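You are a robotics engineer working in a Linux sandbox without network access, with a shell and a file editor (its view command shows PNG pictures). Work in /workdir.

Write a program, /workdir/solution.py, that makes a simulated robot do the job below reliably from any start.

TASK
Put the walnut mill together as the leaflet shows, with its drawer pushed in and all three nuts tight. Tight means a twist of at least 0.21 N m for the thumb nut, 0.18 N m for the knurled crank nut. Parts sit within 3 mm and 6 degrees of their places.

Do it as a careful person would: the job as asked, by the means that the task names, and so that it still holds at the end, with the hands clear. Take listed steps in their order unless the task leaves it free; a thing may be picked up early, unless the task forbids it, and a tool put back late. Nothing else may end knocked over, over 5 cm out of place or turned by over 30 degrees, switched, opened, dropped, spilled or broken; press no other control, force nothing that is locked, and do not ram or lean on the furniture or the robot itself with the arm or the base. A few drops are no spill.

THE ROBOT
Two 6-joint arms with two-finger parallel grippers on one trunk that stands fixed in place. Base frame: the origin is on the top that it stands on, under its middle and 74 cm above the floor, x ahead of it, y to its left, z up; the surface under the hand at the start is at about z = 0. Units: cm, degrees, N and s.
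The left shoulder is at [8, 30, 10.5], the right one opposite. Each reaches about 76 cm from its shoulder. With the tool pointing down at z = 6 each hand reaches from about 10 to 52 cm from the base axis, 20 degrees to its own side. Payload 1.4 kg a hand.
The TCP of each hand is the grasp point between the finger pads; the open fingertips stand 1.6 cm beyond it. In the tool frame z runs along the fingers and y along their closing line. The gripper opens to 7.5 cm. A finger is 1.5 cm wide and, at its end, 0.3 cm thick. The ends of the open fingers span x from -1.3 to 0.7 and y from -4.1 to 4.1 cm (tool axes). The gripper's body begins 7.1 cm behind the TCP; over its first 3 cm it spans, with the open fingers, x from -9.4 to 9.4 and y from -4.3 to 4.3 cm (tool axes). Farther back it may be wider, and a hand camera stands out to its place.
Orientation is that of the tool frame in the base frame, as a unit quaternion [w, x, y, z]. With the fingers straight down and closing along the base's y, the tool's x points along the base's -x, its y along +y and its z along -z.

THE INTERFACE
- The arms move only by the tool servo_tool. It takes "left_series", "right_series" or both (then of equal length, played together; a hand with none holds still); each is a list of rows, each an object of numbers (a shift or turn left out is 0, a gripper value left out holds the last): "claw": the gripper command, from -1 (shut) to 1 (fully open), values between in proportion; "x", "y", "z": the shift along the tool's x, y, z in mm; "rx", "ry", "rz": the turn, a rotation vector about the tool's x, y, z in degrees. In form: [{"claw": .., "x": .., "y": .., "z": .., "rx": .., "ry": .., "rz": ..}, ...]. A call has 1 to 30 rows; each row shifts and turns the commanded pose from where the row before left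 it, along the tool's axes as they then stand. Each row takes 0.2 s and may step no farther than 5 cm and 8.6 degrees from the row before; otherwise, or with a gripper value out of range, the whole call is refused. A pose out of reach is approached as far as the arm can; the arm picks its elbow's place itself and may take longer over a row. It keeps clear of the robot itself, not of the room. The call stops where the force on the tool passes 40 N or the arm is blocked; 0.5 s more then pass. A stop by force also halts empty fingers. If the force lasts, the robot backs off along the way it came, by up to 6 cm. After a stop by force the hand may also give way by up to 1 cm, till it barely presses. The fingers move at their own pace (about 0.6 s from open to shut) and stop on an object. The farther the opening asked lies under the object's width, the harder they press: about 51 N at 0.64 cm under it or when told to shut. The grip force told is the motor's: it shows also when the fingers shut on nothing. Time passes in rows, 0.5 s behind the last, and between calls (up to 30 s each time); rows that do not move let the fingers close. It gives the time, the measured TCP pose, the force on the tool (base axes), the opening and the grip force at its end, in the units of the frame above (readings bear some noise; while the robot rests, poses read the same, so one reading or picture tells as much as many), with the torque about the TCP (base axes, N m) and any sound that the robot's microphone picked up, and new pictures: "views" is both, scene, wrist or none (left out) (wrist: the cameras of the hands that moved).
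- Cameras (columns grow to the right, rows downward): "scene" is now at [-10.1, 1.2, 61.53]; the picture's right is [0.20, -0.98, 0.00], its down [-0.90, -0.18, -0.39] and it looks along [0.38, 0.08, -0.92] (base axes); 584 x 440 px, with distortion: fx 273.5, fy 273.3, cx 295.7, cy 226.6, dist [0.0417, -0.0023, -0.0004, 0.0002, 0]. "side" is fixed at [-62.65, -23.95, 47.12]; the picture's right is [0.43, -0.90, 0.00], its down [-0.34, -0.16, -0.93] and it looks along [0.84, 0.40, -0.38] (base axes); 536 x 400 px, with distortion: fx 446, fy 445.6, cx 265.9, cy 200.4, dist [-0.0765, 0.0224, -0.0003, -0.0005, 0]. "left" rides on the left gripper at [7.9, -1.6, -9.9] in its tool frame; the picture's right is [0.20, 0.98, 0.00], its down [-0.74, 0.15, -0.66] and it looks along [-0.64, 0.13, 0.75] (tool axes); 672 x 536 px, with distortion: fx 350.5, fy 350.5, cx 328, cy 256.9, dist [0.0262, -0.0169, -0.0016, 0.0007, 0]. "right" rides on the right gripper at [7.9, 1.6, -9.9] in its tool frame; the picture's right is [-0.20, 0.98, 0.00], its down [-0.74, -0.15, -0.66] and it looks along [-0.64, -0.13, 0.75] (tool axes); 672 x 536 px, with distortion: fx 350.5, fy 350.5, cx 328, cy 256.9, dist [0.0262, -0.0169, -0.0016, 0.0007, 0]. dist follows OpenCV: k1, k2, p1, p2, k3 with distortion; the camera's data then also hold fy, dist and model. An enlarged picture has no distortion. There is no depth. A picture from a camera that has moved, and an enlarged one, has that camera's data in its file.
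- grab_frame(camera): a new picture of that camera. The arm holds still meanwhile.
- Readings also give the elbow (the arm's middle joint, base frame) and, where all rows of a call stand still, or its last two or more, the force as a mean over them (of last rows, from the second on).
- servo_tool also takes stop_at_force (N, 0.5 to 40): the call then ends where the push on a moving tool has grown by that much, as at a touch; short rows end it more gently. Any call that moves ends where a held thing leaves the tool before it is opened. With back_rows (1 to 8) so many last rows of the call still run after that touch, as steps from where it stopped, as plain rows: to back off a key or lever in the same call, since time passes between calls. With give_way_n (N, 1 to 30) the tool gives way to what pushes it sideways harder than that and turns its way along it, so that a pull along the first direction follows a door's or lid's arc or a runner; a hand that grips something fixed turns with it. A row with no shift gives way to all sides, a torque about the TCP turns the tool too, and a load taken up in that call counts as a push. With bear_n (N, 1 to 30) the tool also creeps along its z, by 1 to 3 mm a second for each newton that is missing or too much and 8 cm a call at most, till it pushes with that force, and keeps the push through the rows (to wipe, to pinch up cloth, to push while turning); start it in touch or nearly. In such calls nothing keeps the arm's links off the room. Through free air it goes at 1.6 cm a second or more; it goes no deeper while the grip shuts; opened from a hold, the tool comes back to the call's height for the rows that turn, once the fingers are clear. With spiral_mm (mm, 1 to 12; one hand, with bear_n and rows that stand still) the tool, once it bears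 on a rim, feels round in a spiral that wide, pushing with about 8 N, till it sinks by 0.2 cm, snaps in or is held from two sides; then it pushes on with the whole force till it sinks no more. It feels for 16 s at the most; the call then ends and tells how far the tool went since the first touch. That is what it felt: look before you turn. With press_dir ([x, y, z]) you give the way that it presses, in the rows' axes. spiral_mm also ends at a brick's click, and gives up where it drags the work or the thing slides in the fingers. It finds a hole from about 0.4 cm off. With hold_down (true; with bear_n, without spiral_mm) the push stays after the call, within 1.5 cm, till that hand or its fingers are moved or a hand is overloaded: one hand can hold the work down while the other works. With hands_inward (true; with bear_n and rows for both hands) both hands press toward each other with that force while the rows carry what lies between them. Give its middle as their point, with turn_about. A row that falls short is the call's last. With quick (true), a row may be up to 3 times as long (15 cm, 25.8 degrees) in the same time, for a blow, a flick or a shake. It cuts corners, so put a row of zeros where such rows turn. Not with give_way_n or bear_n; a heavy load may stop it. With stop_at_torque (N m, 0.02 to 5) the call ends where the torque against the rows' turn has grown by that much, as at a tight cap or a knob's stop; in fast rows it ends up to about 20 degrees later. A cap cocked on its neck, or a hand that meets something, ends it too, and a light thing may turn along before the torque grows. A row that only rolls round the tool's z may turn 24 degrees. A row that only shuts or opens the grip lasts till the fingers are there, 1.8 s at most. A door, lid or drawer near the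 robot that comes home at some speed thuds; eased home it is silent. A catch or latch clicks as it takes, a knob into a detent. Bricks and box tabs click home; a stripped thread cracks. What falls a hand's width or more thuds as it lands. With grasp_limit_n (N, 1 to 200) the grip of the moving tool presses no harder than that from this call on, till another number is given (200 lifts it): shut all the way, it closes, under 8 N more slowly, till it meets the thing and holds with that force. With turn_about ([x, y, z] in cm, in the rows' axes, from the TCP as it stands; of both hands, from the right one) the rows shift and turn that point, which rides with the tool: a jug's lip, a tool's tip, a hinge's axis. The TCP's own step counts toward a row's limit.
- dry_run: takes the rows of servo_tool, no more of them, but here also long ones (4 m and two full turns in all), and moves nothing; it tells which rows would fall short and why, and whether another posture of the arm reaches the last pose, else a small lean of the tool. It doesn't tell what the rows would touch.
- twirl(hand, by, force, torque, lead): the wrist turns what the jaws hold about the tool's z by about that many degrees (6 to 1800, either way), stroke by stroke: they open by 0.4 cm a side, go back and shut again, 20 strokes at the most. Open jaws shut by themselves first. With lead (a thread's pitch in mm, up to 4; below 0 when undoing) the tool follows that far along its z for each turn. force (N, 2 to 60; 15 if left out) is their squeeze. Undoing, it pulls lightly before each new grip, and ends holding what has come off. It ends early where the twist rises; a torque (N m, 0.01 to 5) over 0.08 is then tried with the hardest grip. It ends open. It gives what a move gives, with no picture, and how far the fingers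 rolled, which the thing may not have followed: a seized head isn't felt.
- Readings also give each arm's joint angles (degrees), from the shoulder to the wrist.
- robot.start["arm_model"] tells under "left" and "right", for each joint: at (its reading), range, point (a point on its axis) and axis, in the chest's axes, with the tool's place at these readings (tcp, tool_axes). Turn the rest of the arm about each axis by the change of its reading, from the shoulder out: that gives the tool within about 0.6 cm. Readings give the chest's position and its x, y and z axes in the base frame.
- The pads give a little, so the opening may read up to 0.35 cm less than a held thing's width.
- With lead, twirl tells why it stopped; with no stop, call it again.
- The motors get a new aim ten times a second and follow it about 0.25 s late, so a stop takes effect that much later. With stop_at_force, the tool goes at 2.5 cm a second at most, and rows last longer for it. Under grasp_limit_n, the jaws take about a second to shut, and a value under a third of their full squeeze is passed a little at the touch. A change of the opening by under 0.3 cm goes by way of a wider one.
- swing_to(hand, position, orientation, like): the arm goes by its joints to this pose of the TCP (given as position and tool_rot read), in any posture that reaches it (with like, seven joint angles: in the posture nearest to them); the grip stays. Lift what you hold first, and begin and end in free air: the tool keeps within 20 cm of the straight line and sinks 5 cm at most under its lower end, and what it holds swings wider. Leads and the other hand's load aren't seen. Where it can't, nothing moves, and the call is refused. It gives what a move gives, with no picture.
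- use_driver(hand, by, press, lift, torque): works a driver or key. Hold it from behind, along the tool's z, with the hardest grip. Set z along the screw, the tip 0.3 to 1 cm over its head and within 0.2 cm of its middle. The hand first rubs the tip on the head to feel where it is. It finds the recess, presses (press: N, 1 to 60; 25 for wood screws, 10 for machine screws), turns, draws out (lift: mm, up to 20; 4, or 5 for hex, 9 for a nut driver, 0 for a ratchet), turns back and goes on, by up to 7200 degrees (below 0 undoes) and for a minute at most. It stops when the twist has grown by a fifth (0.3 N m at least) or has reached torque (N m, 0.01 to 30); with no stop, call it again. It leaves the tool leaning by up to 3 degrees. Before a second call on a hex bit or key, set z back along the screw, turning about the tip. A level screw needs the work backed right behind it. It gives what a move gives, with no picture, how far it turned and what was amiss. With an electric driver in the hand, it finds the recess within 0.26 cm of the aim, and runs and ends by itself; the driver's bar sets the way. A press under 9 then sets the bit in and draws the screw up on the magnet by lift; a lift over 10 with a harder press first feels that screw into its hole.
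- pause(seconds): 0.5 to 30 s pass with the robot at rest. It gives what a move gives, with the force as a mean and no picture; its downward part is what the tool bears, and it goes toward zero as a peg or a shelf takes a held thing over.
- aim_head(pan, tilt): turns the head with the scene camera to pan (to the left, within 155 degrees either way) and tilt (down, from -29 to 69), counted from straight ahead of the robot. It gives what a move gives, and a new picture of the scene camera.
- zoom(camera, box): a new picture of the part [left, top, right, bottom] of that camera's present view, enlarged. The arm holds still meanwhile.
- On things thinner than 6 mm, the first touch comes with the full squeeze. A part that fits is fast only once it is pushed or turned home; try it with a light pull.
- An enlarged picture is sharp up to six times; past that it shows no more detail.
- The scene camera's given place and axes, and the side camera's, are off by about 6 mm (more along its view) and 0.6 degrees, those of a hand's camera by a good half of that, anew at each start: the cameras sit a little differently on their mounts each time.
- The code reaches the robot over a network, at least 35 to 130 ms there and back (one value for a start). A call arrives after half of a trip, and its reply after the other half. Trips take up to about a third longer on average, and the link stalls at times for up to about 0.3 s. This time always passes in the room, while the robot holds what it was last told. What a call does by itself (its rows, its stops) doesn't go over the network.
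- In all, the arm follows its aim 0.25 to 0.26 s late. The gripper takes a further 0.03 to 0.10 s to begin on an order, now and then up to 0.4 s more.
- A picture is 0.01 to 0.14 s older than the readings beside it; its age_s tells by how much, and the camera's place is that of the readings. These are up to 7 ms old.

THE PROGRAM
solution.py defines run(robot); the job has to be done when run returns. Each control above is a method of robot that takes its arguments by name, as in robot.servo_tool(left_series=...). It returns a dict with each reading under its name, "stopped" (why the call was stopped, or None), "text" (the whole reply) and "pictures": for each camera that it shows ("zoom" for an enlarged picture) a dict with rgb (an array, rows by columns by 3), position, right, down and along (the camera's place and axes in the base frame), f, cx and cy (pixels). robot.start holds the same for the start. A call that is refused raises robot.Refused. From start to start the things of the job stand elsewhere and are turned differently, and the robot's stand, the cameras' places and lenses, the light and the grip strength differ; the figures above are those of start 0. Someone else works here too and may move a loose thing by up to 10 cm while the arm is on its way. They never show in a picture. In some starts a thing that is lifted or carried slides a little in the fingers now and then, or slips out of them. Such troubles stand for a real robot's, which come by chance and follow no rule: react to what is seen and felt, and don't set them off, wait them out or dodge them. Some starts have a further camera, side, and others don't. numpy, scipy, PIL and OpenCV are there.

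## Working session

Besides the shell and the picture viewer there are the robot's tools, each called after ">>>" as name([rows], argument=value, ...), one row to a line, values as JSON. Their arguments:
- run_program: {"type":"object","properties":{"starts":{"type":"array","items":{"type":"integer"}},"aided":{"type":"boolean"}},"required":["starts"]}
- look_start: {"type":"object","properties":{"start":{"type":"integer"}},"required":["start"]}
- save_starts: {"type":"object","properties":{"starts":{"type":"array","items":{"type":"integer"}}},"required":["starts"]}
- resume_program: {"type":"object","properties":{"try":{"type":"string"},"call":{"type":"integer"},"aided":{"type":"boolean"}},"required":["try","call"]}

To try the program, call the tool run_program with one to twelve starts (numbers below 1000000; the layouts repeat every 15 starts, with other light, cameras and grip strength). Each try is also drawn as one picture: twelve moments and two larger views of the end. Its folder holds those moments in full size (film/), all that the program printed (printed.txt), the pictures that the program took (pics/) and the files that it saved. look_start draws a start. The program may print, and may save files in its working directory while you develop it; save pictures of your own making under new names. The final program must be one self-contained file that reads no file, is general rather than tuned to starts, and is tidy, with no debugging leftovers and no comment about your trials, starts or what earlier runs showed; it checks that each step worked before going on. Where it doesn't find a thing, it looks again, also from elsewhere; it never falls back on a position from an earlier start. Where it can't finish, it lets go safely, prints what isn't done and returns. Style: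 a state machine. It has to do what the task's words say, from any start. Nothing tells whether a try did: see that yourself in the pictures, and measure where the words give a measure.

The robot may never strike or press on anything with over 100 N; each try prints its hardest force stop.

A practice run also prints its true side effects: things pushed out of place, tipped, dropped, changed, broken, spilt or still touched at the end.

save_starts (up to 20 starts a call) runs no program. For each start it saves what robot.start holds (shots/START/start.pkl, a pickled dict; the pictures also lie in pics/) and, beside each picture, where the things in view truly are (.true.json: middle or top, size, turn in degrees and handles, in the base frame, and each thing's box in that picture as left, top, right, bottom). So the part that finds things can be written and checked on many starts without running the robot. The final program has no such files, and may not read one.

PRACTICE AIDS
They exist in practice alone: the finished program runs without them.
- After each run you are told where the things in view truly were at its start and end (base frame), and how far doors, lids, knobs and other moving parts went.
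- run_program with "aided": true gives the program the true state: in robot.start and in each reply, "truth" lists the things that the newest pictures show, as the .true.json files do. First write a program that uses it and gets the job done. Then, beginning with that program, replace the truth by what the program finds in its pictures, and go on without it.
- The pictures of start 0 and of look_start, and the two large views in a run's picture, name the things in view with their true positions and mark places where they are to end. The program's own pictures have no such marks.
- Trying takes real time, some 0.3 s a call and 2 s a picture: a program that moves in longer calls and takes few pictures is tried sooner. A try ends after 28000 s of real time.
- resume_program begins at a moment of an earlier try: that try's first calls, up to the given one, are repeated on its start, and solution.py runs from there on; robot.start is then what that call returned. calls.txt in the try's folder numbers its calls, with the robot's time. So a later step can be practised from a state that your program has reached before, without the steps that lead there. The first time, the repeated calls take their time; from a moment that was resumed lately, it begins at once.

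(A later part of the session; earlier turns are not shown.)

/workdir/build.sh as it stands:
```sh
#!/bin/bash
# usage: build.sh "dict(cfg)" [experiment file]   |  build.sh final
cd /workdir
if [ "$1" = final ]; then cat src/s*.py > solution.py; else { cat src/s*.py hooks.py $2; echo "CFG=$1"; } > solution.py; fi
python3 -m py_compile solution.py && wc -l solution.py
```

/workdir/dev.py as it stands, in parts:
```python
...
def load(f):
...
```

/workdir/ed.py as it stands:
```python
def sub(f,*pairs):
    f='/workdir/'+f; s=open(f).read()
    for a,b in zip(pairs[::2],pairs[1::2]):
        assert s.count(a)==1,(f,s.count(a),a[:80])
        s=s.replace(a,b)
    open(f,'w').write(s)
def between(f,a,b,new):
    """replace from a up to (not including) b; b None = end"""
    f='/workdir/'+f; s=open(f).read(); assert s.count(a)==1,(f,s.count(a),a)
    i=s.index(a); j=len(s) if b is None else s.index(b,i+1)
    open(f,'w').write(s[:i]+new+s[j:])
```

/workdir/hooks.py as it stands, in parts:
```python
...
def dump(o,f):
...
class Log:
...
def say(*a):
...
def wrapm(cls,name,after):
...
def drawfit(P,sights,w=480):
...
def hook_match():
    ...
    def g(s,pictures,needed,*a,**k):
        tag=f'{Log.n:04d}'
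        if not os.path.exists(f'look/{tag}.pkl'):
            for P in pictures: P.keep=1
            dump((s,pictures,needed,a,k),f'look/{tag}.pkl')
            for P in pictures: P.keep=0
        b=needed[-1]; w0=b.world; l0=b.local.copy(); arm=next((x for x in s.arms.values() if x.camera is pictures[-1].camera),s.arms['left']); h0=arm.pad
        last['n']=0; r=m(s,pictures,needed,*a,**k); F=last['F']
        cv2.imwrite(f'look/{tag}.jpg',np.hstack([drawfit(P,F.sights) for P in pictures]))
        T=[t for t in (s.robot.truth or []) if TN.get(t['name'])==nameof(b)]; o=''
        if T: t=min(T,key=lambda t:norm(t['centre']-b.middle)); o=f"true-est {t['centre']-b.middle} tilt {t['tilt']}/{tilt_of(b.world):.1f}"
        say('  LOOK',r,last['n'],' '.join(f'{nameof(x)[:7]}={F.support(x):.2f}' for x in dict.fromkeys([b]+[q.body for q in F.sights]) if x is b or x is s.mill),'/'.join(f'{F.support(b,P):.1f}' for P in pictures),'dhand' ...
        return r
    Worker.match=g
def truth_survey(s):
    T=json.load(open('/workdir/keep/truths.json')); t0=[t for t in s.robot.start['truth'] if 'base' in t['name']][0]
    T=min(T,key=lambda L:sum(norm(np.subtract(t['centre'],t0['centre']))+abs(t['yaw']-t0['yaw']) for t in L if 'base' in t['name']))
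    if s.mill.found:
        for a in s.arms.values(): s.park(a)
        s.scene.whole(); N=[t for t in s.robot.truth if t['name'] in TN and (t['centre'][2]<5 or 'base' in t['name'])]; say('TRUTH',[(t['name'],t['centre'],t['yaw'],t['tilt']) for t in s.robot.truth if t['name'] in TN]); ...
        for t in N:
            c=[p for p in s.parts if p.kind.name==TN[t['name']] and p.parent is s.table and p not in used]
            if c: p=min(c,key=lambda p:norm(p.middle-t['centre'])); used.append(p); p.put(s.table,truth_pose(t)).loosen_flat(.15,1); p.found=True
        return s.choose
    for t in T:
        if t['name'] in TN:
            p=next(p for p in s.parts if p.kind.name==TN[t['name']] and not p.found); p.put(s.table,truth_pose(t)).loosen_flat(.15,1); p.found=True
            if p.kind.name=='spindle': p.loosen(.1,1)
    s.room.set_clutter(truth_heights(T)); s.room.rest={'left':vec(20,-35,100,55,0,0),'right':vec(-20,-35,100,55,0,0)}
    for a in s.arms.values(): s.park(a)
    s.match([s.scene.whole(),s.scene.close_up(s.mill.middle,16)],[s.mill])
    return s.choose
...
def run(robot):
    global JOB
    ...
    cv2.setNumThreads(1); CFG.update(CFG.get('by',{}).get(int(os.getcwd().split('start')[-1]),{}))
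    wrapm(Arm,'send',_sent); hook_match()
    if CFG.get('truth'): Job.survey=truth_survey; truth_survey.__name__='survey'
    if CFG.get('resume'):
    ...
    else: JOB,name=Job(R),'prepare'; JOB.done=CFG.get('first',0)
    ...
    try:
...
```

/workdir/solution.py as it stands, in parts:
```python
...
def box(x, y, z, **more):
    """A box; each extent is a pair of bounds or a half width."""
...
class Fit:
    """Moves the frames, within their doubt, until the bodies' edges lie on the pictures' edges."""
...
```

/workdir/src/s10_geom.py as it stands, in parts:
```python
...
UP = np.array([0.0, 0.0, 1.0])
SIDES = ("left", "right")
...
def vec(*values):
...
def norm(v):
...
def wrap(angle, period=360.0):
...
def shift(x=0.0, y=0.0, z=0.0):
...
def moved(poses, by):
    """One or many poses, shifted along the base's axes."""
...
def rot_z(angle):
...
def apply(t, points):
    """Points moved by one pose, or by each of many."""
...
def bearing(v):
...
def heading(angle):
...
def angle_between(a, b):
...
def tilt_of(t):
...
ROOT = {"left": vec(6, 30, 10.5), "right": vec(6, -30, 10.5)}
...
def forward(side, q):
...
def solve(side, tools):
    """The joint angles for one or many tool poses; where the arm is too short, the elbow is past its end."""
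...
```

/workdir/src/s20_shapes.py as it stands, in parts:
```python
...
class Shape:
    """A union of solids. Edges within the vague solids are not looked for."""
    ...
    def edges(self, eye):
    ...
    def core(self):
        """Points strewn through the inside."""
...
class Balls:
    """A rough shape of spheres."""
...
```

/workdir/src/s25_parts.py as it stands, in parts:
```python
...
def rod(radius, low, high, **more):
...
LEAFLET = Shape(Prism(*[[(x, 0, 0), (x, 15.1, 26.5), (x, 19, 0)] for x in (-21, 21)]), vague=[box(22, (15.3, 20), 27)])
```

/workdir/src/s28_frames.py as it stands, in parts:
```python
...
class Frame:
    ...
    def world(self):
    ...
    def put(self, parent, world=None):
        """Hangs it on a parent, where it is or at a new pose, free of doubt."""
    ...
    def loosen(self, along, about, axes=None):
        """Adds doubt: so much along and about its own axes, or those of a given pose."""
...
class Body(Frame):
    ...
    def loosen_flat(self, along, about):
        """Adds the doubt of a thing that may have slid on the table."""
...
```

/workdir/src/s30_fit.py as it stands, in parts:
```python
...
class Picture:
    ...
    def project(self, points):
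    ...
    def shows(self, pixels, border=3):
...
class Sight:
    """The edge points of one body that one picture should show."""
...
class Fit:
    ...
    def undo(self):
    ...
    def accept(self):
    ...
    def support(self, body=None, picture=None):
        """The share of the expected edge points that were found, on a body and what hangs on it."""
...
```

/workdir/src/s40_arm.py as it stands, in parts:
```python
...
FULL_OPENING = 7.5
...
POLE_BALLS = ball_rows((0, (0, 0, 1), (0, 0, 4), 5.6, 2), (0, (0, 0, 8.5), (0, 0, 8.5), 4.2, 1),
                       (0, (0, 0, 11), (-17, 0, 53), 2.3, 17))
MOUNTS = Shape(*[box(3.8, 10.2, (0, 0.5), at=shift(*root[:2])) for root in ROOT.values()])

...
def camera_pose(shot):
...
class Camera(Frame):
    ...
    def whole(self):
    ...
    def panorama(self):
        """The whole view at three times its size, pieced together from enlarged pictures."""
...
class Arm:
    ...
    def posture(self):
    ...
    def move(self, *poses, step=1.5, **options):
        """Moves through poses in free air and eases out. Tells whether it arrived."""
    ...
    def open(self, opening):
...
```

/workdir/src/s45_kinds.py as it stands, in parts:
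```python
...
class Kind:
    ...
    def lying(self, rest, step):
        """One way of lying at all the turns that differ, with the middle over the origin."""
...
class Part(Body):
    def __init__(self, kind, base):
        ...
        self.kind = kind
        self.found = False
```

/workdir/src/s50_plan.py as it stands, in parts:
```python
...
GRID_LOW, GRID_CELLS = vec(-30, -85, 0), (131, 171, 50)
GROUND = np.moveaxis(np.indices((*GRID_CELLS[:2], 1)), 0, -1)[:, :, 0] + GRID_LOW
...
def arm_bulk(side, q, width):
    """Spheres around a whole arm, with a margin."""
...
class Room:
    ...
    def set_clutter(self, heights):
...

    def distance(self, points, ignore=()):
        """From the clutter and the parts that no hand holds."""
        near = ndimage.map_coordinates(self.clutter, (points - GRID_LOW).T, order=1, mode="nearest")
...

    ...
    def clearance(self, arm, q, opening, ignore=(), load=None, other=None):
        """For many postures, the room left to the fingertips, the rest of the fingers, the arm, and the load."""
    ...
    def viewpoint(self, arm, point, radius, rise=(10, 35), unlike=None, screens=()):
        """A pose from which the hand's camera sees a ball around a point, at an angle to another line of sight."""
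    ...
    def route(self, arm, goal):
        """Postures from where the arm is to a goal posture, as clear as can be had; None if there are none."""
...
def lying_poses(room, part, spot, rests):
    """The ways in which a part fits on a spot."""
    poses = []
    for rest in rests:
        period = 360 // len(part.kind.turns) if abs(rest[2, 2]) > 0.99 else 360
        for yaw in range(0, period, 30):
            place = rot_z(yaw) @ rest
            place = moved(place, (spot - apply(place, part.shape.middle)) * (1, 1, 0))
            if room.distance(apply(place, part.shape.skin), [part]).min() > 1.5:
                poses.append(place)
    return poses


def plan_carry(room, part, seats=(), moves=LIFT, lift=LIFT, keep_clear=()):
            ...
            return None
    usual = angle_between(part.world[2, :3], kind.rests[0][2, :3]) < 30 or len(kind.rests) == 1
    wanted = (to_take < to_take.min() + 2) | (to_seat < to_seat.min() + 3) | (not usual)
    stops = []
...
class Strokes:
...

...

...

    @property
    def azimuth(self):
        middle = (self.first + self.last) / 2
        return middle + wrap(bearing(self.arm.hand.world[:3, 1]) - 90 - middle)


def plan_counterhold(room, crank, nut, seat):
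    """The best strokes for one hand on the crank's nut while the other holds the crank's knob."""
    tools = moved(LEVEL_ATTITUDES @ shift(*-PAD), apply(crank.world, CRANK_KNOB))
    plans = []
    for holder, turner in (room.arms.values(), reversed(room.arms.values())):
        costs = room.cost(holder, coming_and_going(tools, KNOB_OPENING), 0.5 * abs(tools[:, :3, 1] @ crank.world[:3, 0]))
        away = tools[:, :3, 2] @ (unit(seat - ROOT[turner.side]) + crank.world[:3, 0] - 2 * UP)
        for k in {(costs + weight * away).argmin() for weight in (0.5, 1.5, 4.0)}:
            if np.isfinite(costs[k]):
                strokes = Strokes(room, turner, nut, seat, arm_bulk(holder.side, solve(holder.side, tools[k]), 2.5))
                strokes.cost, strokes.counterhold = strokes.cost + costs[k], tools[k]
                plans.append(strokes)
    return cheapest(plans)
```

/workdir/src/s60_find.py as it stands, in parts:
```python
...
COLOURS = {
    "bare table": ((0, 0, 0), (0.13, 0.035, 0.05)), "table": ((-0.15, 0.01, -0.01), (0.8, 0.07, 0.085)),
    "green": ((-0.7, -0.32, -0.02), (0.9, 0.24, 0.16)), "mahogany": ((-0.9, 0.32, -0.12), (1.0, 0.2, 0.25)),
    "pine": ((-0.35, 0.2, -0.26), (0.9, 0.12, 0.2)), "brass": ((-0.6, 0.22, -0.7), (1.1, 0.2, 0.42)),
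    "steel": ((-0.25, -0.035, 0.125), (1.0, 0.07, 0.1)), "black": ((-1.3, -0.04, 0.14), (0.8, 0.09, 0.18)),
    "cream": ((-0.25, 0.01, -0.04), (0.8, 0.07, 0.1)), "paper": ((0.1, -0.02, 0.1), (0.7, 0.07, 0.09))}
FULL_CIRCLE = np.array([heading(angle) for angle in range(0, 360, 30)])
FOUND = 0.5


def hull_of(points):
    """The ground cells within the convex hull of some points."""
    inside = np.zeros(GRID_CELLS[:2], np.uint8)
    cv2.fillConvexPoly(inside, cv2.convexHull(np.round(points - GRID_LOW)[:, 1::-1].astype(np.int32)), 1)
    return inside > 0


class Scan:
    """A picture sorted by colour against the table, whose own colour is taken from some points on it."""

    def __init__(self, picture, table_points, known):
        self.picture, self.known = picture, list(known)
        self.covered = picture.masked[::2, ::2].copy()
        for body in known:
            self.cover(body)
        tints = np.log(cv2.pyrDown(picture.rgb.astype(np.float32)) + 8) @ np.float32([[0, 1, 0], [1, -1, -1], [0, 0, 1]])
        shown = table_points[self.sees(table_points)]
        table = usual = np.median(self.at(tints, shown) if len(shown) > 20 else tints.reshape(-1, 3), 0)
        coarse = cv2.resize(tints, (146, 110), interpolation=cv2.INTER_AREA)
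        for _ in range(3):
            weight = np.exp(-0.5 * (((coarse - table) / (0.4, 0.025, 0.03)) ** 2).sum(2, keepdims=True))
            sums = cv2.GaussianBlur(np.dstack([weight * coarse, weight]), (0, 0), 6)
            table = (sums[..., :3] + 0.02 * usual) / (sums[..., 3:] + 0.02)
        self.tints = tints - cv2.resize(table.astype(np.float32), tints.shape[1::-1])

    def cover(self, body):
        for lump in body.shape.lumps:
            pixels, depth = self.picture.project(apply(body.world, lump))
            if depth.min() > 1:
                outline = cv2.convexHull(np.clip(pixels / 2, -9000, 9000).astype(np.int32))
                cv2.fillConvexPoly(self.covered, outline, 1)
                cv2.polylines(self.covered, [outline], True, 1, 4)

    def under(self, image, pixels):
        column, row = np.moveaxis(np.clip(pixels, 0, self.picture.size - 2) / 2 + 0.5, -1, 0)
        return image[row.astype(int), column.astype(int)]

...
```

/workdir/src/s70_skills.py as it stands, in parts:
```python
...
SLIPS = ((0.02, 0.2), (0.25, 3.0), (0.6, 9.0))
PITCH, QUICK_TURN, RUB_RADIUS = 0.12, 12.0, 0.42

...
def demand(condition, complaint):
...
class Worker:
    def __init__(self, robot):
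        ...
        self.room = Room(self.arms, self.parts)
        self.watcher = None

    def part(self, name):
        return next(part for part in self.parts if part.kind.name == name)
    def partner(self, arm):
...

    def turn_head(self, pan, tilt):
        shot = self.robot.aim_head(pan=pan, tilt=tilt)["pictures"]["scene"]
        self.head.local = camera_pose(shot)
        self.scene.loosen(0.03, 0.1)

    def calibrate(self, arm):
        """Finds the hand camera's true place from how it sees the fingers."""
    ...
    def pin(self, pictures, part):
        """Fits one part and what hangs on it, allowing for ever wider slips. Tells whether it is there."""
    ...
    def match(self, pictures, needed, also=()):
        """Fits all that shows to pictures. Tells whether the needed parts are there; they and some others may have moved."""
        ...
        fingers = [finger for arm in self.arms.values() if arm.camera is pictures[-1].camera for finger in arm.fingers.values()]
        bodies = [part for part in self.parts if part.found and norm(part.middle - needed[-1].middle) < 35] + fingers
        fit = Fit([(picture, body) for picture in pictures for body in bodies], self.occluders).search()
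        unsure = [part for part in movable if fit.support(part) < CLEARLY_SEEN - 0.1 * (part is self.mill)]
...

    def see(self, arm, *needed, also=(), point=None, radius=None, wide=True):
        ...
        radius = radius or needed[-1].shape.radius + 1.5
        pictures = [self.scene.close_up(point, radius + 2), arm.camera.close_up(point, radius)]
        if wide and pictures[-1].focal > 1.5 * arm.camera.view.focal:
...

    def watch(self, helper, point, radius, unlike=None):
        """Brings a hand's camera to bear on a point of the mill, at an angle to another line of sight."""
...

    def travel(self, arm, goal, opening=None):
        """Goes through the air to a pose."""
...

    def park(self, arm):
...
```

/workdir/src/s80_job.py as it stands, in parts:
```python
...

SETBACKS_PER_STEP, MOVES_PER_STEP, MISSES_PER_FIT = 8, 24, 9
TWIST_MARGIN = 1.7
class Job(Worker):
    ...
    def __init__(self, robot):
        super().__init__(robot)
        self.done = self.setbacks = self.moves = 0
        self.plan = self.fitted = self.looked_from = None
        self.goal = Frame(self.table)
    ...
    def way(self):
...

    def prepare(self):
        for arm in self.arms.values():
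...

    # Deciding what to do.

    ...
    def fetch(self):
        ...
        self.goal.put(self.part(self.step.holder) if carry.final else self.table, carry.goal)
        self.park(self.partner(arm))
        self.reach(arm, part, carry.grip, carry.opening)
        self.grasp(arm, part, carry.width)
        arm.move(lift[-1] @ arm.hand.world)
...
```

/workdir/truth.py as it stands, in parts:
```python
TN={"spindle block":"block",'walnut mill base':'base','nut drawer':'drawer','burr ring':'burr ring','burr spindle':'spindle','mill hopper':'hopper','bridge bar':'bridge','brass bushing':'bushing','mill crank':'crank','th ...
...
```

```bash
cd /workdir && cp -r src bak/src_e && cat > /tmp/e.py <<'E'
from ed import *
between('src/s60_find.py','FULL_CIRCLE = ',None,'''FULL_CIRCLE = np.array([heading(angle) for angle in range(0, 360, 30)])
FOUND = 0.7

Sighting = namedtuple("Sighting", "merit pose middle fit")


def hull_of(points):
    """The ground cells within the convex hull of some points."""
    inside = np.zeros(GRID_CELLS[:2], np.uint8)
    cv2.fillConvexPoly(inside, cv2.convexHull(np.round(points - GRID_LOW)[:, 1::-1].astype(np.int32)), 1)
    return inside > 0


def ground_near(points, radius):
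    """The ground cells under balls round some points."""
    return (cdist(GROUND[..., :2].reshape(-1, 2), np.array(points)[:, :2]) < radius).any(1).reshape(GRID_CELLS[:2])


class Scan:
    """A picture sorted by colour against the table, whose own colour is taken from some points on it."""

    def __init__(self, picture, table_points, known):
        self.picture, self.known = picture, []
        self.covered = picture.masked[::2, ::2].copy()
        for body in known:
            self.cover(body)
        tints = np.log(cv2.pyrDown(picture.rgb.astype(np.float32)) + 8) @ np.float32([[0, 1, 0], [1, -1, -1], [0, 0, 1]])
        shown = table_points[self.sees(table_points)]
        table = usual = np.median(self.at(tints, shown) if len(shown) > 20 else tints.reshape(-1, 3), 0)
        coarse = cv2.resize(tints, (146, 110), interpolation=cv2.INTER_AREA)
        for _ in range(3):
            weight = np.exp(-0.5 * (((coarse - table) / (0.4, 0.025, 0.03)) ** 2).sum(2, keepdims=True))
            sums = cv2.GaussianBlur(np.dstack([weight * coarse, weight]), (0, 0), 6)
            table = (sums[..., :3] + 0.02 * usual) / (sums[..., 3:] + 0.02)
        self.tints = tints - cv2.resize(table.astype(np.float32), tints.shape[1::-1])

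    def cover(self, body):
        """Leaves a known body out of the search."""
        self.known.append(body)
        for lump in body.shape.lumps:
            pixels, depth = self.picture.project(apply(body.world, lump))
            if depth.min() > 1:
                outline = cv2.convexHull(np.clip(pixels / 2, -9000, 9000).astype(np.int32))
                cv2.fillConvexPoly(self.covered, outline, 1)
                cv2.polylines(self.covered, [outline], True, 1, 4)

    def under(self, image, pixels):
        column, row = np.moveaxis(np.clip(pixels, 0, self.picture.size - 2) / 2 + 0.5, -1, 0)
        return image[row.astype(int), column.astype(int)]

    def at(self, image, points):
        return self.under(image, self.picture.project(points)[0])

    def sees(self, points):
        return self.picture.shows(self.picture.project(points)[0]) & (self.at(self.covered, points) == 0)

    def coloured(self, *names):
        return np.any([(((self.tints - np.float32(middle)) / np.float32(span)) ** 2).sum(2) < 1
                       for middle, span in map(COLOURS.get, names)], 0) & (self.covered == 0)

    def open_table(self):
        """The ground cells that show wide stretches of the table."""
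        pieces = ndimage.label(ndimage.binary_opening(self.sees(GROUND) & self.at(self.coloured("table"), GROUND)))[0]
        return (pieces > 0) & (np.bincount(pieces.ravel())[pieces] > 150)

    def clutter(self):
        """How high an unknown thing that stands on each ground cell may be."""
        table, seen = self.coloured("table"), self.sees(GROUND)
        feet = ndimage.binary_opening(seen & ~self.at(table, GROUND), np.ones((3, 3)))
        feet = ndimage.binary_dilation(feet, iterations=3, mask=~seen)
        columns = GROUND[feet][:, None] + np.outer(np.arange(1, 28), UP)
        heights = np.zeros(feet.shape)
        heights[feet] = 1 + np.cumprod(ndimage.uniform_filter1d(1.0 * self.at(table, columns), 7) < 0.9, 1).sum(1)
        return heights


class Search:
    """Looks for one part in a scan: first by its colours, then by its edges."""

    def __init__(self, scan, part):
        self.scan, self.part, self.shape = scan, part, part.shape
        self.step = float(np.clip((self.shape.high - self.shape.low).min() / 8, 0.5, 2))
        free = (scan.covered == 0) & ~scan.coloured("bare table")
        own, table = free & scan.coloured(*part.kind.colours), scan.coloured("table")
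        mirrored, strange = free & table & ("steel" in part.kind.colours), free & ~table & (self.shape.radius < 12)
        self.inside = cv2.GaussianBlur(np.float32(np.maximum(own, 0.5 * mirrored) + 0.35 * scan.covered), (0, 0), 1)
        self.not_outside = cv2.GaussianBlur(np.float32(np.maximum(own, 0.8 * strange) + 0.2 * scan.covered), (0, 0), 1)

    def fill(self, poses):
        """How well the part, in each of many poses, covers a patch of its colours, and all of it."""
        ways, picture = FULL_CIRCLE[:, :2], self.scan.picture
        pixels, depth = picture.project(apply(poses, self.shape.hull))
        margin = (0.5 + 0.04 * self.shape.radius) * picture.focal / depth[:, :1, None]
        rim = np.take_along_axis(pixels, (pixels @ ways.T).argmax(1)[..., None], 1) + margin * ways
        sides = np.roll(rim, 1, 1) - rim
        around = np.mean([self.scan.under(self.not_outside, rim + share * sides) for share in (0.2, 0.5, 0.8)], 0)
        inside = self.scan.at(self.inside, apply(poses, self.shape.core[:40])).mean(1)
        return inside - np.average(around, 1, np.linalg.norm(sides, axis=2))

    def guesses(self, rest, top, count):
        """The likeliest poses on the table top in which the part lies in one way."""
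        poses = self.part.kind.lying(rest, 10)
        cells = np.mgrid[:GRID_CELLS[0] - 1:self.step, :GRID_CELLS[1] - 1:self.step, :1].reshape(3, -1)
        spots = cells.T[top[tuple(cells[:2].round().astype(int))]] + GRID_LOW
        near = apply(poses[0], self.shape.middle) + FULL_CIRCLE[::2] * np.hypot(*apply(poses[0], self.shape.core).T[:2]).min()
        spots = spots[self.scan.at(self.inside, spots[:, None] + near).max(1) > 0.55]
        merit = np.array([self.fill(moved(np.tile(p, (len(spots), 1, 1)), spots)) for p in poses])
        for _ in range(count):
            if merit.max(initial=0) > 0.05:
                k, spot = np.unravel_index(merit.argmax(), merit.shape)
                yield moved(poses[k], spots[spot])
                similar = abs(wrap(np.arange(len(poses)) - k, len(poses))) < 5
                merit[np.ix_(similar, np.linalg.norm(spots - spots[spot], axis=1) < 1 + 0.4 * self.shape.radius)] = 0

    def rate(self, guess, *more_pictures):
        part = self.part.put(self.part.parent, guess).loosen_flat(0.1 + 0.7 * self.step, 6)
        part.loosen(0.03, 0.2, shift(*part.middle))
        if tilt_of(guess) > 10:
            part.loosen(0.15, 2.0, shift(*part.middle))
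        fit = Fit([(picture, part) for picture in (self.scan.picture, *more_pictures)], self.scan.known).search(900)
        merit = fit.support() + 0.4 * self.fill(part.world[None])[0] - 0.12 * (not part.lies_as_usual)
        return Sighting(merit, part.world, part.middle, fit.undo())

    def find(self, top):
        """Fits the part to the likeliest places on the table top, and makes sure in an enlarged picture."""
        rests, reach = self.part.kind.rests, self.shape.radius
        sightings = [self.rate(guess) for rest in rests for guess in self.guesses(rest, top, 10 if rest is rests[0] else 3)]
        sightings = sorted((s for s in sightings if s.merit > FOUND - 0.15), key=lambda s: -s.merit)[:8]
        while sightings:
            middle = sightings[0].middle
            close_up = self.scan.picture.camera.close_up(middle, reach + 2)
            here = [s for s in sightings if norm(s.middle - middle) < reach]
            sightings = [s for s in sightings if norm(s.middle - middle) >= reach]
            best = max((self.rate(s.pose, close_up) for s in here), key=lambda s: s.merit)
            if best.merit > FOUND:
                best.fit.accept()
                self.scan.cover(self.part)
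                return True
        return False
''')
sub('src/s45_kinds.py','''        self.found = False
''','''        self.found = False

    @property
    def lies_as_usual(self):
        return len(self.kind.rests) == 1 or angle_between(self.world[2, :3], self.kind.rests[0][2, :3]) < 30
''')
sub('src/s50_plan.py','''    usual = angle_between(part.world[2, :3], kind.rests[0][2, :3]) < 30 or len(kind.rests) == 1
''','''    usual = part.lies_as_usual
''','''    poses = []
    for rest in rests:
        period = 360 // len(part.kind.turns) if abs(rest[2, 2]) > 0.99 else 360
        for yaw in range(0, period, 30):
            place = rot_z(yaw) @ rest
            place = moved(place, (spot - apply(place, part.shape.middle)) * (1, 1, 0))
            if room.distance(apply(place, part.shape.skin), [part]).min() > 1.5:
                poses.append(place)
    return poses
''','''    poses = (place for rest in rests for place in moved(part.kind.lying(rest, 30), spot * (1, 1, 0)))
    return [place for place in poses if room.distance(apply(place, part.shape.skin), [part]).min() > 1.5]
''','''    def distance(self, points, ignore=()):
''','''    def choose_rests(self):
        """Finds each arm a high posture in which it is out of the way, and clear of the walls."""
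        for side, outward in zip(SIDES, (1, -1)):
            postures = np.array([(outward * swivel, -35, 100, pitch, 0, 0) for swivel in range(-40, 36, 5) for pitch in (55, 80)], float)
            room = self.clearance(self.arms[side], postures, FULL_OPENING).min(1)
            self.rest[side] = postures[np.argmax(outward * postures[:, 0] - 0.3 * postures[:, 3] + 15 * np.minimum(room, 4))]

    def distance(self, points, ignore=()):
''')
sub('src/s70_skills.py','''        self.watcher = None

    def part(''','''        self.top = ground_near([(25, 0)], 25)
        self.watcher = self.gaze = None

    def part(''','''    def turn_head(self, pan, tilt):
        shot = self.robot.aim_head(pan=pan, tilt=tilt)["pictures"]["scene"]
        self.head.local = camera_pose(shot)
        self.scene.loosen(0.03, 0.1)
''','''    @property
    def missing(self):
        return [part for part in self.parts if not part.found]

    def turn_head(self, pan):
        if pan != self.gaze:
            self.head.local = camera_pose(self.robot.aim_head(pan=pan, tilt=HEAD_TILT)["pictures"]["scene"])
            self.scene.loosen(0.03, 0.1)
            self.gaze = pan

    def face(self, point, radius):
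        """Turns the head if a ball around a point is not in its view."""
        view = self.scene.view
        if not view.shows(view.project(point + radius * ALL_ROUND)[0]).all():
            self.turn_head(HEAD_SWEEP * round(bearing(point - self.head.place) / HEAD_SWEEP))

    def scan(self, picture):
        known = [body for body in self.occluders if not any(map(body.hangs_on, self.missing))]
        return Scan(picture, GROUND[self.top & (self.room.heights == 0)], known)

    def chart(self):
        """Maps the table top and the unknown things on it. All beyond it counts as a wall, but for where the arms are."""
        table, heights = [], []
        for pan in (HEAD_SWEEP, -HEAD_SWEEP, 0):
            self.turn_head(pan)
            scan = self.scan(self.scene.whole())
            table += [*GROUND[scan.open_table()], *ROOT.values()]
            heights.append(scan.clutter())
        self.top = hull_of(np.array(table))
        own = ground_near(list(ROOT.values()), ELBOW_ROOM)
        for arm in self.arms.values():
            bulk = arm_bulk(arm.side, arm.posture, arm.width)
            own |= ground_near(bulk.centres, bulk.radii)
        heights = np.minimum(np.max(heights, 0), CLUTTER_HEIGHT if self.part("leaflet").found else np.inf)
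        self.room.set_clutter(np.where(self.top, heights, np.where(own, CLUTTER_HEIGHT / 2, np.inf)))
        self.room.choose_rests()

    def seek(self, picture):
        """Looks for the missing parts in a picture. Gives the ground cells that it shows well."""
        scan = self.scan(picture)
        for part in self.missing:
            part.found = Search(scan, part.put(self.table)).find(self.top)
        return ndimage.binary_erosion(scan.sees(GROUND + UP), iterations=2)
''','''        pictures = [self.scene.close_up(point, radius + 2), arm''','''        self.face(point, radius)
        pictures = [self.scene.close_up(point, radius + 2), arm''','PITCH, QUICK_TURN','HEAD_TILT, HEAD_SWEEP = 60, 40\nELBOW_ROOM, CLUTTER_HEIGHT = 22.0, 20.0\nPITCH, QUICK_TURN')
between('src/s80_job.py','    def prepare(self):','    # Deciding what to do.','''    # Finding things.

    def prepare(self):
        for arm in self.arms.values():
            self.calibrate(arm)
            raised = vec(arm.posture[0], -25, 80, 70, 0, 0)
            arm.move(*forward(arm.side, np.linspace(arm.posture, raised, 20)[1:]), step=4.5)
        self.chart()
        return self.survey

    def survey(self):
        """Looks over the table from the head, and finds anew each part that is not where it was."""
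        for arm in self.arms.values():
            self.park(arm)
        self.turn_head(0)
        picture = self.scene.panorama()
        for part in self.parts:
            if part.found and part.parent is self.table and self.in_view(picture, part):
                part.found = self.pin([picture], part)
        self.unseen = ground_near(list(ROOT.values()), 60) & ~self.seek(picture)
        self.looks = 0
        return self.search

    def search(self):
        """Looks for what is still missing: with the head turned, then with a hand's camera behind things."""
        blind = self.unseen & self.top & (self.room.distance(GROUND.reshape(-1, 3) + UP, clutter=False) > 1).reshape(self.top.shape)
        if not self.missing or not blind.any() or self.looks == LOOKS_PER_SEARCH:
            for arm in self.arms.values():
                self.park(arm)
            self.chart()
            demand(self.mill.found, "the mill is not to be seen")
            return self.choose
        self.looks += 1
        if self.looks <= 2:
            self.turn_head(HEAD_SWEEP * (-1) ** self.looks)
            self.unseen &= ~self.seek(self.scene.panorama())
            return self.search
        likely = ndimage.gaussian_filter(1.0 * blind, 4) * blind * np.exp(-np.linalg.norm(GROUND - self.mill.place, axis=2) / 25)
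        spot = GROUND.reshape(-1, 3)[likely.argmax()]
        self.unseen &= ~ground_near([spot], 4)
        for arm in sorted(self.arms.values(), key=lambda arm: norm(ROOT[arm.side] - spot)):
            if self.look_from_hand(arm, spot + UP, 4.0, rise=(35, 80), screens=self.furniture):
                picture = arm.camera.whole()
                self.match([picture], [])
                self.unseen &= ~(self.seek(picture) & ground_near([spot], 30))
                break
        return self.search

''')
E
PYTHONPATH=. python3 /tmp/e.py
```

```text
(no output)
```

```bash
cd /workdir && cat > /tmp/e.py <<'E'
from ed import *
sub('src/s80_job.py','''        blind = self.unseen & self.top & (self.room.distance(GROUND.reshape(-1, 3) + UP, clutter=False) > 1).reshape(self.top.shape)
''','''        blind = self.unseen & self.top
        blind[blind] = np.min([body.distance(GROUND[blind] + UP) for body in self.occluders], 0) > 1.5
''','''            if self.look_from_hand(arm, spot + UP, 4.0, rise=(35, 80), screens=self.furniture):
''','''            self.park(self.partner(arm))
            if self.go_and_look(arm, spot + UP, 4.0, rise=(35, 80), screens=self.furniture):
''','''self.setbacks = self.moves = 0
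        self.plan = self.fitted = self.looked_from = None''','''self.setbacks = self.moves = self.looks = 0
        self.plan = self.fitted = self.looked_from = self.unseen = None''',
'SETBACKS_PER_STEP, MOVES_PER_STEP, MISSES_PER_FIT = 8, 24, 9','SETBACKS_PER_STEP, MOVES_PER_STEP, MISSES_PER_FIT, LOOKS_PER_SEARCH = 8, 24, 9, 10')
sub('src/s70_skills.py','''    @property
    def occluders(self):
        own = [body for arm in self.arms.values() for body in (*arm.fingers.values(), arm.bulk)]
        pole = Body(Balls(POLE_BALLS[:, :3], POLE_BALLS[:, 3] - 0.4), self.table)
        return [part for part in self.parts if part.found] + own + [pole, Body(MOUNTS, self.table)]
''','''    @property
    def furniture(self):
        """The parts, and what stands fixed of the robot."""
        pole = Body(Balls(POLE_BALLS[:, :3], POLE_BALLS[:, 3] - 0.4), self.table)
        return [part for part in self.parts if part.found] + [pole, Body(MOUNTS, self.table)]

    @property
    def occluders(self):
        return self.furniture + [body for arm in self.arms.values() for body in (*arm.fingers.values(), arm.bulk)]
''','''    def scan(self, picture):''','''    def in_view(self, picture, part):
        return len(Sight(picture, part, self.occluders).points) > 0.6 * len(Sight(picture, part, ()).points)

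    def scan(self, picture):''','''        bodies = [part for part in self.parts if part.found and norm(part.middle - needed[-1].middle) < 35] + fingers
''','''        near = [part for part in self.parts if norm(part.middle - pictures[-1].camera.place) < 45 and part.shape is not LEAFLET]
        bodies = [part for part in self.parts if part.found and (part in near or any(map(part.hangs_on, movable)))] + fingers
''')
between('src/s70_skills.py','    def watch(self','    def travel(','''    def go_and_look(self, arm, point, radius, **how):
        """Brings a hand's camera to bear on a ball around a point, if it can get there."""
        goal = self.room.viewpoint(arm, point, radius, **how)
        if goal is None or self.room.route(arm, solve(arm.side, goal)) is None:
            return False
        self.travel(arm, goal, FULL_OPENING)
        return True

    def watch(self, helper, point, radius, **how):
        """Has an idle hand's camera join in the looks at a point of the mill."""
        if self.go_and_look(helper, point, radius, **how) and self.match([helper.camera.close_up(self.mill.middle, 16)], [self.mill]):
            self.watcher = helper

''')
sub('src/s40_arm.py','''MOUNTS = Shape(*[box(3.8, 10.2, (0, 0.5), at=shift(*root[:2])) for root in ROOT.values()])''',
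'''MOUNTS = Shape(*[box(3.8, 10.2, (0, 0.5), at=shift(*root[:2])) for root in ROOT.values()],
               *[rod(4.0, 0, 14, at=shift(*root[:2])) for root in ROOT.values()])''')
sub('hooks.py',"        b=needed[-1]; w0","        b=needed[-1] if needed else s.mill; w0",
"    wrapm(Arm,'send',_sent); hook_match()","    wrapm(Arm,'send',_sent); hook_match(); hook_find()",
"def truth_survey(s):","""def layout(): return json.load(open('/workdir/keep/truths.json'))[int(os.getcwd().split('start')[-1])%15]
def hook_find():
    R=[]; wrapm(Search,'rate',lambda s,r,g,*m: R.append((r,m)))
    f=Search.find
    def g(s,top):
        R.clear(); r=f(s,top); p=s.part; C=[(x,m) for x,m in R if m]
        e=lambda m:min([norm(t['centre']-m) for t in layout() if TN.get(t['name'],t['name'])==p.kind.name],default=-1)
        B=[max([x for x,m in C if m[0] is P],key=lambda x:x.merit) for P in dict.fromkeys(m[0] for x,m in C)]
        say('  FIND',p.kind.name,r,f'pre {max([x.merit for x,m in R if not m],default=0):.2f}',[f'{x.merit:.2f}/{x.fit.support():.2f} e{e(x.middle):.1f} T{tilt_of(x.pose):.0f}' for x in B],p.middle if r else '')
        if r: P=C[-1][1][0]; cv2.imwrite(f'look/{Log.n:04d}_f.jpg',drawfit(P,B[-1].fit.sights))
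        return r
    Search.find=g; k=Worker.seek
    def seek(s,P):
        tag=f'look/{Log.n:04d}_seek'; P.keep=1; dump((s,P),tag+'.pkl'); P.keep=0; r=k(s,P)
        S=[Sight(P,p,s.occluders) for p in s.parts if p.found]; cv2.imwrite(tag+'.jpg',drawfit(P,S,1000)); return r
    Worker.seek=seek
    def charted(s,r):
        P=s.scene.last; H=s.room.heights; a=cv2.remap(P.rgb[...,::-1],P.project(GROUND)[0].astype(np.float32),None,cv2.INTER_LINEAR); a=np.uint8(255*(a/255)**.6)
        m=(H>0)&s.top; a[H>99]//=3; a[m]=np.c_[0*H[m],255-H[m]*9,255+0*H[m]]; say('  CHART',s.room.rest['left'][[0,3]],s.room.rest['right'][[0,3]])
        cv2.imwrite(f'look/{Log.n:04d}_chart.png',cv2.resize(a[::-1,::-1],None,fx=3,fy=3,interpolation=0))
    wrapm(Camera,'whole',lambda s,r: setattr(s,'last',r)); wrapm(Worker,'chart',charted)
def truth_survey(s):""")
E
PYTHONPATH=. python3 /tmp/e.py; ./build.sh "dict(until='name==\"choose\" or s.setbacks>1')"
```

```text
2657 solution.py
```

>>> run_program(starts=[23,28,44,19])

```text
start 23: the program ran to its end; ended at 34 s after 22 calls; force stops 0; side effects: none; picture: runs/019_start23/film.png
truly, at the start (base frame, cm): walnut mill base middle [16.1, 13.7, 9.4], turned -86.0 degrees; nut drawer middle [24.2, 34.9, 2.3], turned 132.0 degrees; burr ring middle [6.6, 53.3, 1.0], turned 113.0 degrees; burr spindle middle [43.7, 22.1, 1.2], turned 36.0 degrees; mill hopper middle [46.1, 55.3, 2.7], turned 89.0 degrees; bridge bar middle [38.8, -7.3, 0.5], turned -95.0 degrees; brass bushing middle [40.5, 40.2, 1.1], turned -121.0 degrees; mill crank middle [13.5, -8.4, 2.2], turned 102.0 degrees; thumb nut middle [31.6, 23.3, 0.7], turned 91.0 degrees; thumb nut middle [47.2, 11.8, 0.7], turned -80.0 degrees; knurled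 crank nut middle [53.5, -2.7, 0.7], turned 84.0 degrees; bag of walnuts middle [57.0, -23.0, 9.5], turned -102.0 degrees; leaflet middle [62.2, 21.7, 13.3], turned -91.0 degrees; spindle block middle [40.5, 7.0, 1.5], turned -90.0 degrees; tea tin middle [59.0, -50.5, 5.8], turned -79.0 degrees; walnut baklava middle [36.4, -58.1, 1.7], turned -60.0 degrees
truly, at the end (base frame, cm): walnut mill base middle [16.1, 13.7, 9.4], turned -86.0 degrees; nut drawer middle [24.2, 34.9, 2.3], turned 132.0 degrees; burr ring middle [6.6, 53.3, 1.0], turned 113.0 degrees; burr spindle middle [43.7, 22.1, 1.2], turned 36.0 degrees; mill hopper middle [46.1, 55.3, 2.7], turned 89.0 degrees; bridge bar middle [38.8, -7.3, 0.5], turned -95.0 degrees; brass bushing middle [40.5, 40.2, 1.1], turned -121.0 degrees; mill crank middle [13.5, -8.4, 2.2], turned 102.0 degrees; thumb nut middle [31.6, 23.3, 0.7], turned 91.0 degrees; thumb nut middle [47.2, 11.8, 0.7], turned -80.0 degrees; knurled crank nut middle [53.5, -2.7, 0.7], turned 84.0 degrees; bag of walnuts middle [57.0, -23.0, 9.5], turned -102.0 degrees
survey: the right arm finds no clear way
survey: the right arm finds no clear way
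until 0 28

start 28: the program ran to its end; ended at 38 s after 25 calls; force stops 0; side effects: none; picture: runs/019_start28/film.png
truly, at the start (base frame, cm): walnut mill base middle [40.2, -2.6, 9.4], turned 2.0 degrees; nut drawer middle [22.6, -3.9, 2.3], turned 106.0 degrees; burr ring middle [20.0, 9.3, 1.0], turned -95.0 degrees; burr spindle middle [26.9, 12.9, 1.2], turned -13.0 degrees; mill hopper middle [4.5, 11.6, 2.7], turned 100.0 degrees; bridge bar middle [65.1, -8.3, 0.5], turned 51.0 degrees; brass bushing middle [31.2, -17.4, 1.1], turned 4.0 degrees; mill crank middle [54.4, -4.7, 2.2], turned 105.0 degrees; thumb nut middle [62.3, 7.3, 0.7], turned -66.0 degrees; thumb nut middle [49.0, 18.0, 0.7], turned -39.0 degrees; knurled crank nut middle [38.0, 10.9, 0.7], turned 42.0 degrees; leaflet middle [34.3, 35.4, 13.3], turned 0.0 degrees; spindle block middle [53.0, 10.5, 1.5], turned 0.0 degrees; cinnamon tin middle [-10.0, 27.0, 6.4], turned 11.0 degrees
truly, at the end (base frame, cm): walnut mill base middle [40.2, -2.6, 9.4], turned 2.0 degrees; nut drawer middle [22.6, -3.9, 2.3], turned 106.0 degrees; burr ring middle [20.0, 9.3, 1.0], turned -95.0 degrees; burr spindle middle [26.9, 12.9, 1.2], turned -13.0 degrees; mill hopper middle [4.5, 11.6, 2.7], turned 100.0 degrees; bridge bar middle [65.1, -8.3, 0.5], turned 51.0 degrees; brass bushing middle [31.2, -17.4, 1.1], turned 4.0 degrees; mill crank middle [54.4, -4.7, 2.2], turned 105.0 degrees; thumb nut middle [62.3, 7.3, 0.7], turned -66.0 degrees; thumb nut middle [49.0, 18.0, 0.7], turned -39.0 degrees; knurled crank nut middle [38.0, 10.9, 0.7], turned 42.0 degrees; leaflet middle [34.3, 35.4, 13.3], turned 0.0 degrees
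survey: the left arm was stopped on its way
survey: the left arm was stopped on its way
until 0 31

start 44: the program ran to its end; ended at 124 s after 87 calls; force stops 0; side effects: none; picture: runs/019_start44/film.png
truly, at the start (base frame, cm): walnut mill base middle [20.6, 17.8, 9.4], turned 6.0 degrees; nut drawer middle [21.1, 39.6, 2.3], turned 124.0 degrees; burr ring middle [20.7, 60.9, 1.0], turned -107.0 degrees; burr spindle middle [41.5, 38.3, 1.2], turned -35.0 degrees; mill hopper middle [43.7, 56.8, 2.7], turned 125.0 degrees; bridge bar middle [36.8, -6.7, 0.5], turned 109.0 degrees; brass bushing middle [30.3, 51.3, 1.1], turned 111.0 degrees; mill crank middle [48.6, -4.5, 2.2], turned -77.0 degrees; thumb nut middle [35.5, 24.1, 0.7], turned 124.0 degrees; thumb nut middle [44.5, 17.5, 0.7], turned -15.0 degrees; knurled crank nut middle [22.5, 1.8, 0.7], turned -118.0 degrees; bag of walnuts middle [57.0, -23.0, 9.5], turned -102.0 degrees; tea tin middle [59.0, -50.5, 5.8], turned -79.0 degrees; walnut baklava middle [36.4, -58.1, 1.7], turned -60.0 degrees; chocolate baklava middle [43.2, -58.1, 1.7], turned -60.0 degrees; pistachio baklava middle [29.6, -58.1, 1.7], turned -60.0 degrees
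truly, at the end (base frame, cm): walnut mill base middle [20.6, 17.8, 9.4], turned 6.0 degrees; nut drawer middle [21.1, 39.6, 2.3], turned 124.0 degrees; burr ring middle [20.7, 60.9, 1.0], turned -107.0 degrees; burr spindle middle [41.5, 38.3, 1.2], turned -35.0 degrees; mill hopper middle [43.7, 56.8, 2.7], turned 125.0 degrees; bridge bar middle [36.8, -6.7, 0.5], turned 109.0 degrees; brass bushing middle [30.3, 51.3, 1.1], turned 111.0 degrees; mill crank middle [48.6, -4.5, 2.2], turned -77.0 degrees; thumb nut middle [35.5, 24.1, 0.7], turned 124.0 degrees; thumb nut middle [44.5, 17.5, 0.7], turned -15.0 degrees; knurled crank nut middle [22.5, 1.8, 0.7], turned -118.0 degrees; pistachio baklava middle [22.8, -58.1, 1.7], turned -60.0 degrees; pistachio baklava middle [29.6, -58.1, 1.7], turned -60.0 degrees; walnut baklava middle [36.4, -58.1, 1.7], turned -60.0 degrees; pistachio baklava middle [29.6, -66.0, 1.7], turned -60.0 degrees; chocolate baklava middle [43.2, -58.1, 1.7], turned -60.0 degrees
survey: the right arm finds no clear way
until 0 136

start 19: the program ran to its end; ended at 50 s after 47 calls; force stops 0; side effects: none; picture: runs/019_start19/film.png
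truly, at the start (base frame, cm): walnut mill base middle [19.3, 18.8, 9.4], turned -87.0 degrees; nut drawer middle [42.3, 37.9, 2.3], turned 162.0 degrees; burr ring middle [44.7, 7.1, 1.0], turned 77.0 degrees; burr spindle middle [9.9, -13.2, 1.8], turned 126.0 degrees; mill hopper middle [66.1, 33.0, 2.7], turned -13.0 degrees; bridge bar middle [20.0, -25.0, 0.5], turned 63.0 degrees; brass bushing middle [26.8, 2.6, 1.1], turned -60.0 degrees; mill crank middle [32.2, -4.9, 2.2], turned 132.0 degrees; thumb nut middle [33.3, 8.7, 0.7], turned -168.0 degrees; thumb nut middle [37.2, -1.1, 0.7], turned 65.0 degrees; knurled crank nut middle [14.1, -10.7, 0.7], turned -116.0 degrees; bag of walnuts middle [17.0, -42.4, 9.5], turned -147.0 degrees; spindle block middle [26.5, -9.5, 1.5], turned -135.0 degrees; leaflet middle [55.8, -9.2, 13.3], turned -132.0 degrees; cinnamon tin middle [82.7, 23.3, 6.4], turned -124.0 degrees
truly, at the end (base frame, cm): walnut mill base middle [19.3, 18.8, 9.4], turned -87.0 degrees; nut drawer middle [42.3, 37.9, 2.3], turned 162.0 degrees; burr ring middle [44.7, 7.1, 1.0], turned 77.0 degrees; burr spindle middle [9.9, -13.2, 1.8], turned 126.0 degrees; mill hopper middle [66.1, 33.0, 2.7], turned -13.0 degrees; bridge bar middle [20.0, -25.0, 0.5], turned 63.0 degrees; brass bushing middle [26.8, 2.6, 1.1], turned -60.0 degrees; mill crank middle [32.2, -4.9, 2.2], turned 132.0 degrees; thumb nut middle [33.3, 8.7, 0.7], turned -168.0 degrees; thumb nut middle [37.2, -1.1, 0.7], turned 65.0 degrees; knurled crank nut middle [14.1, -10.7, 0.7], turned -116.0 degrees; bag of walnuts middle [17.0, -42.4, 9.5], turned -147.0 degrees; spindle block middle [26.5, -9.5, 1.5], turned -135.0 degrees
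until 0 66
```

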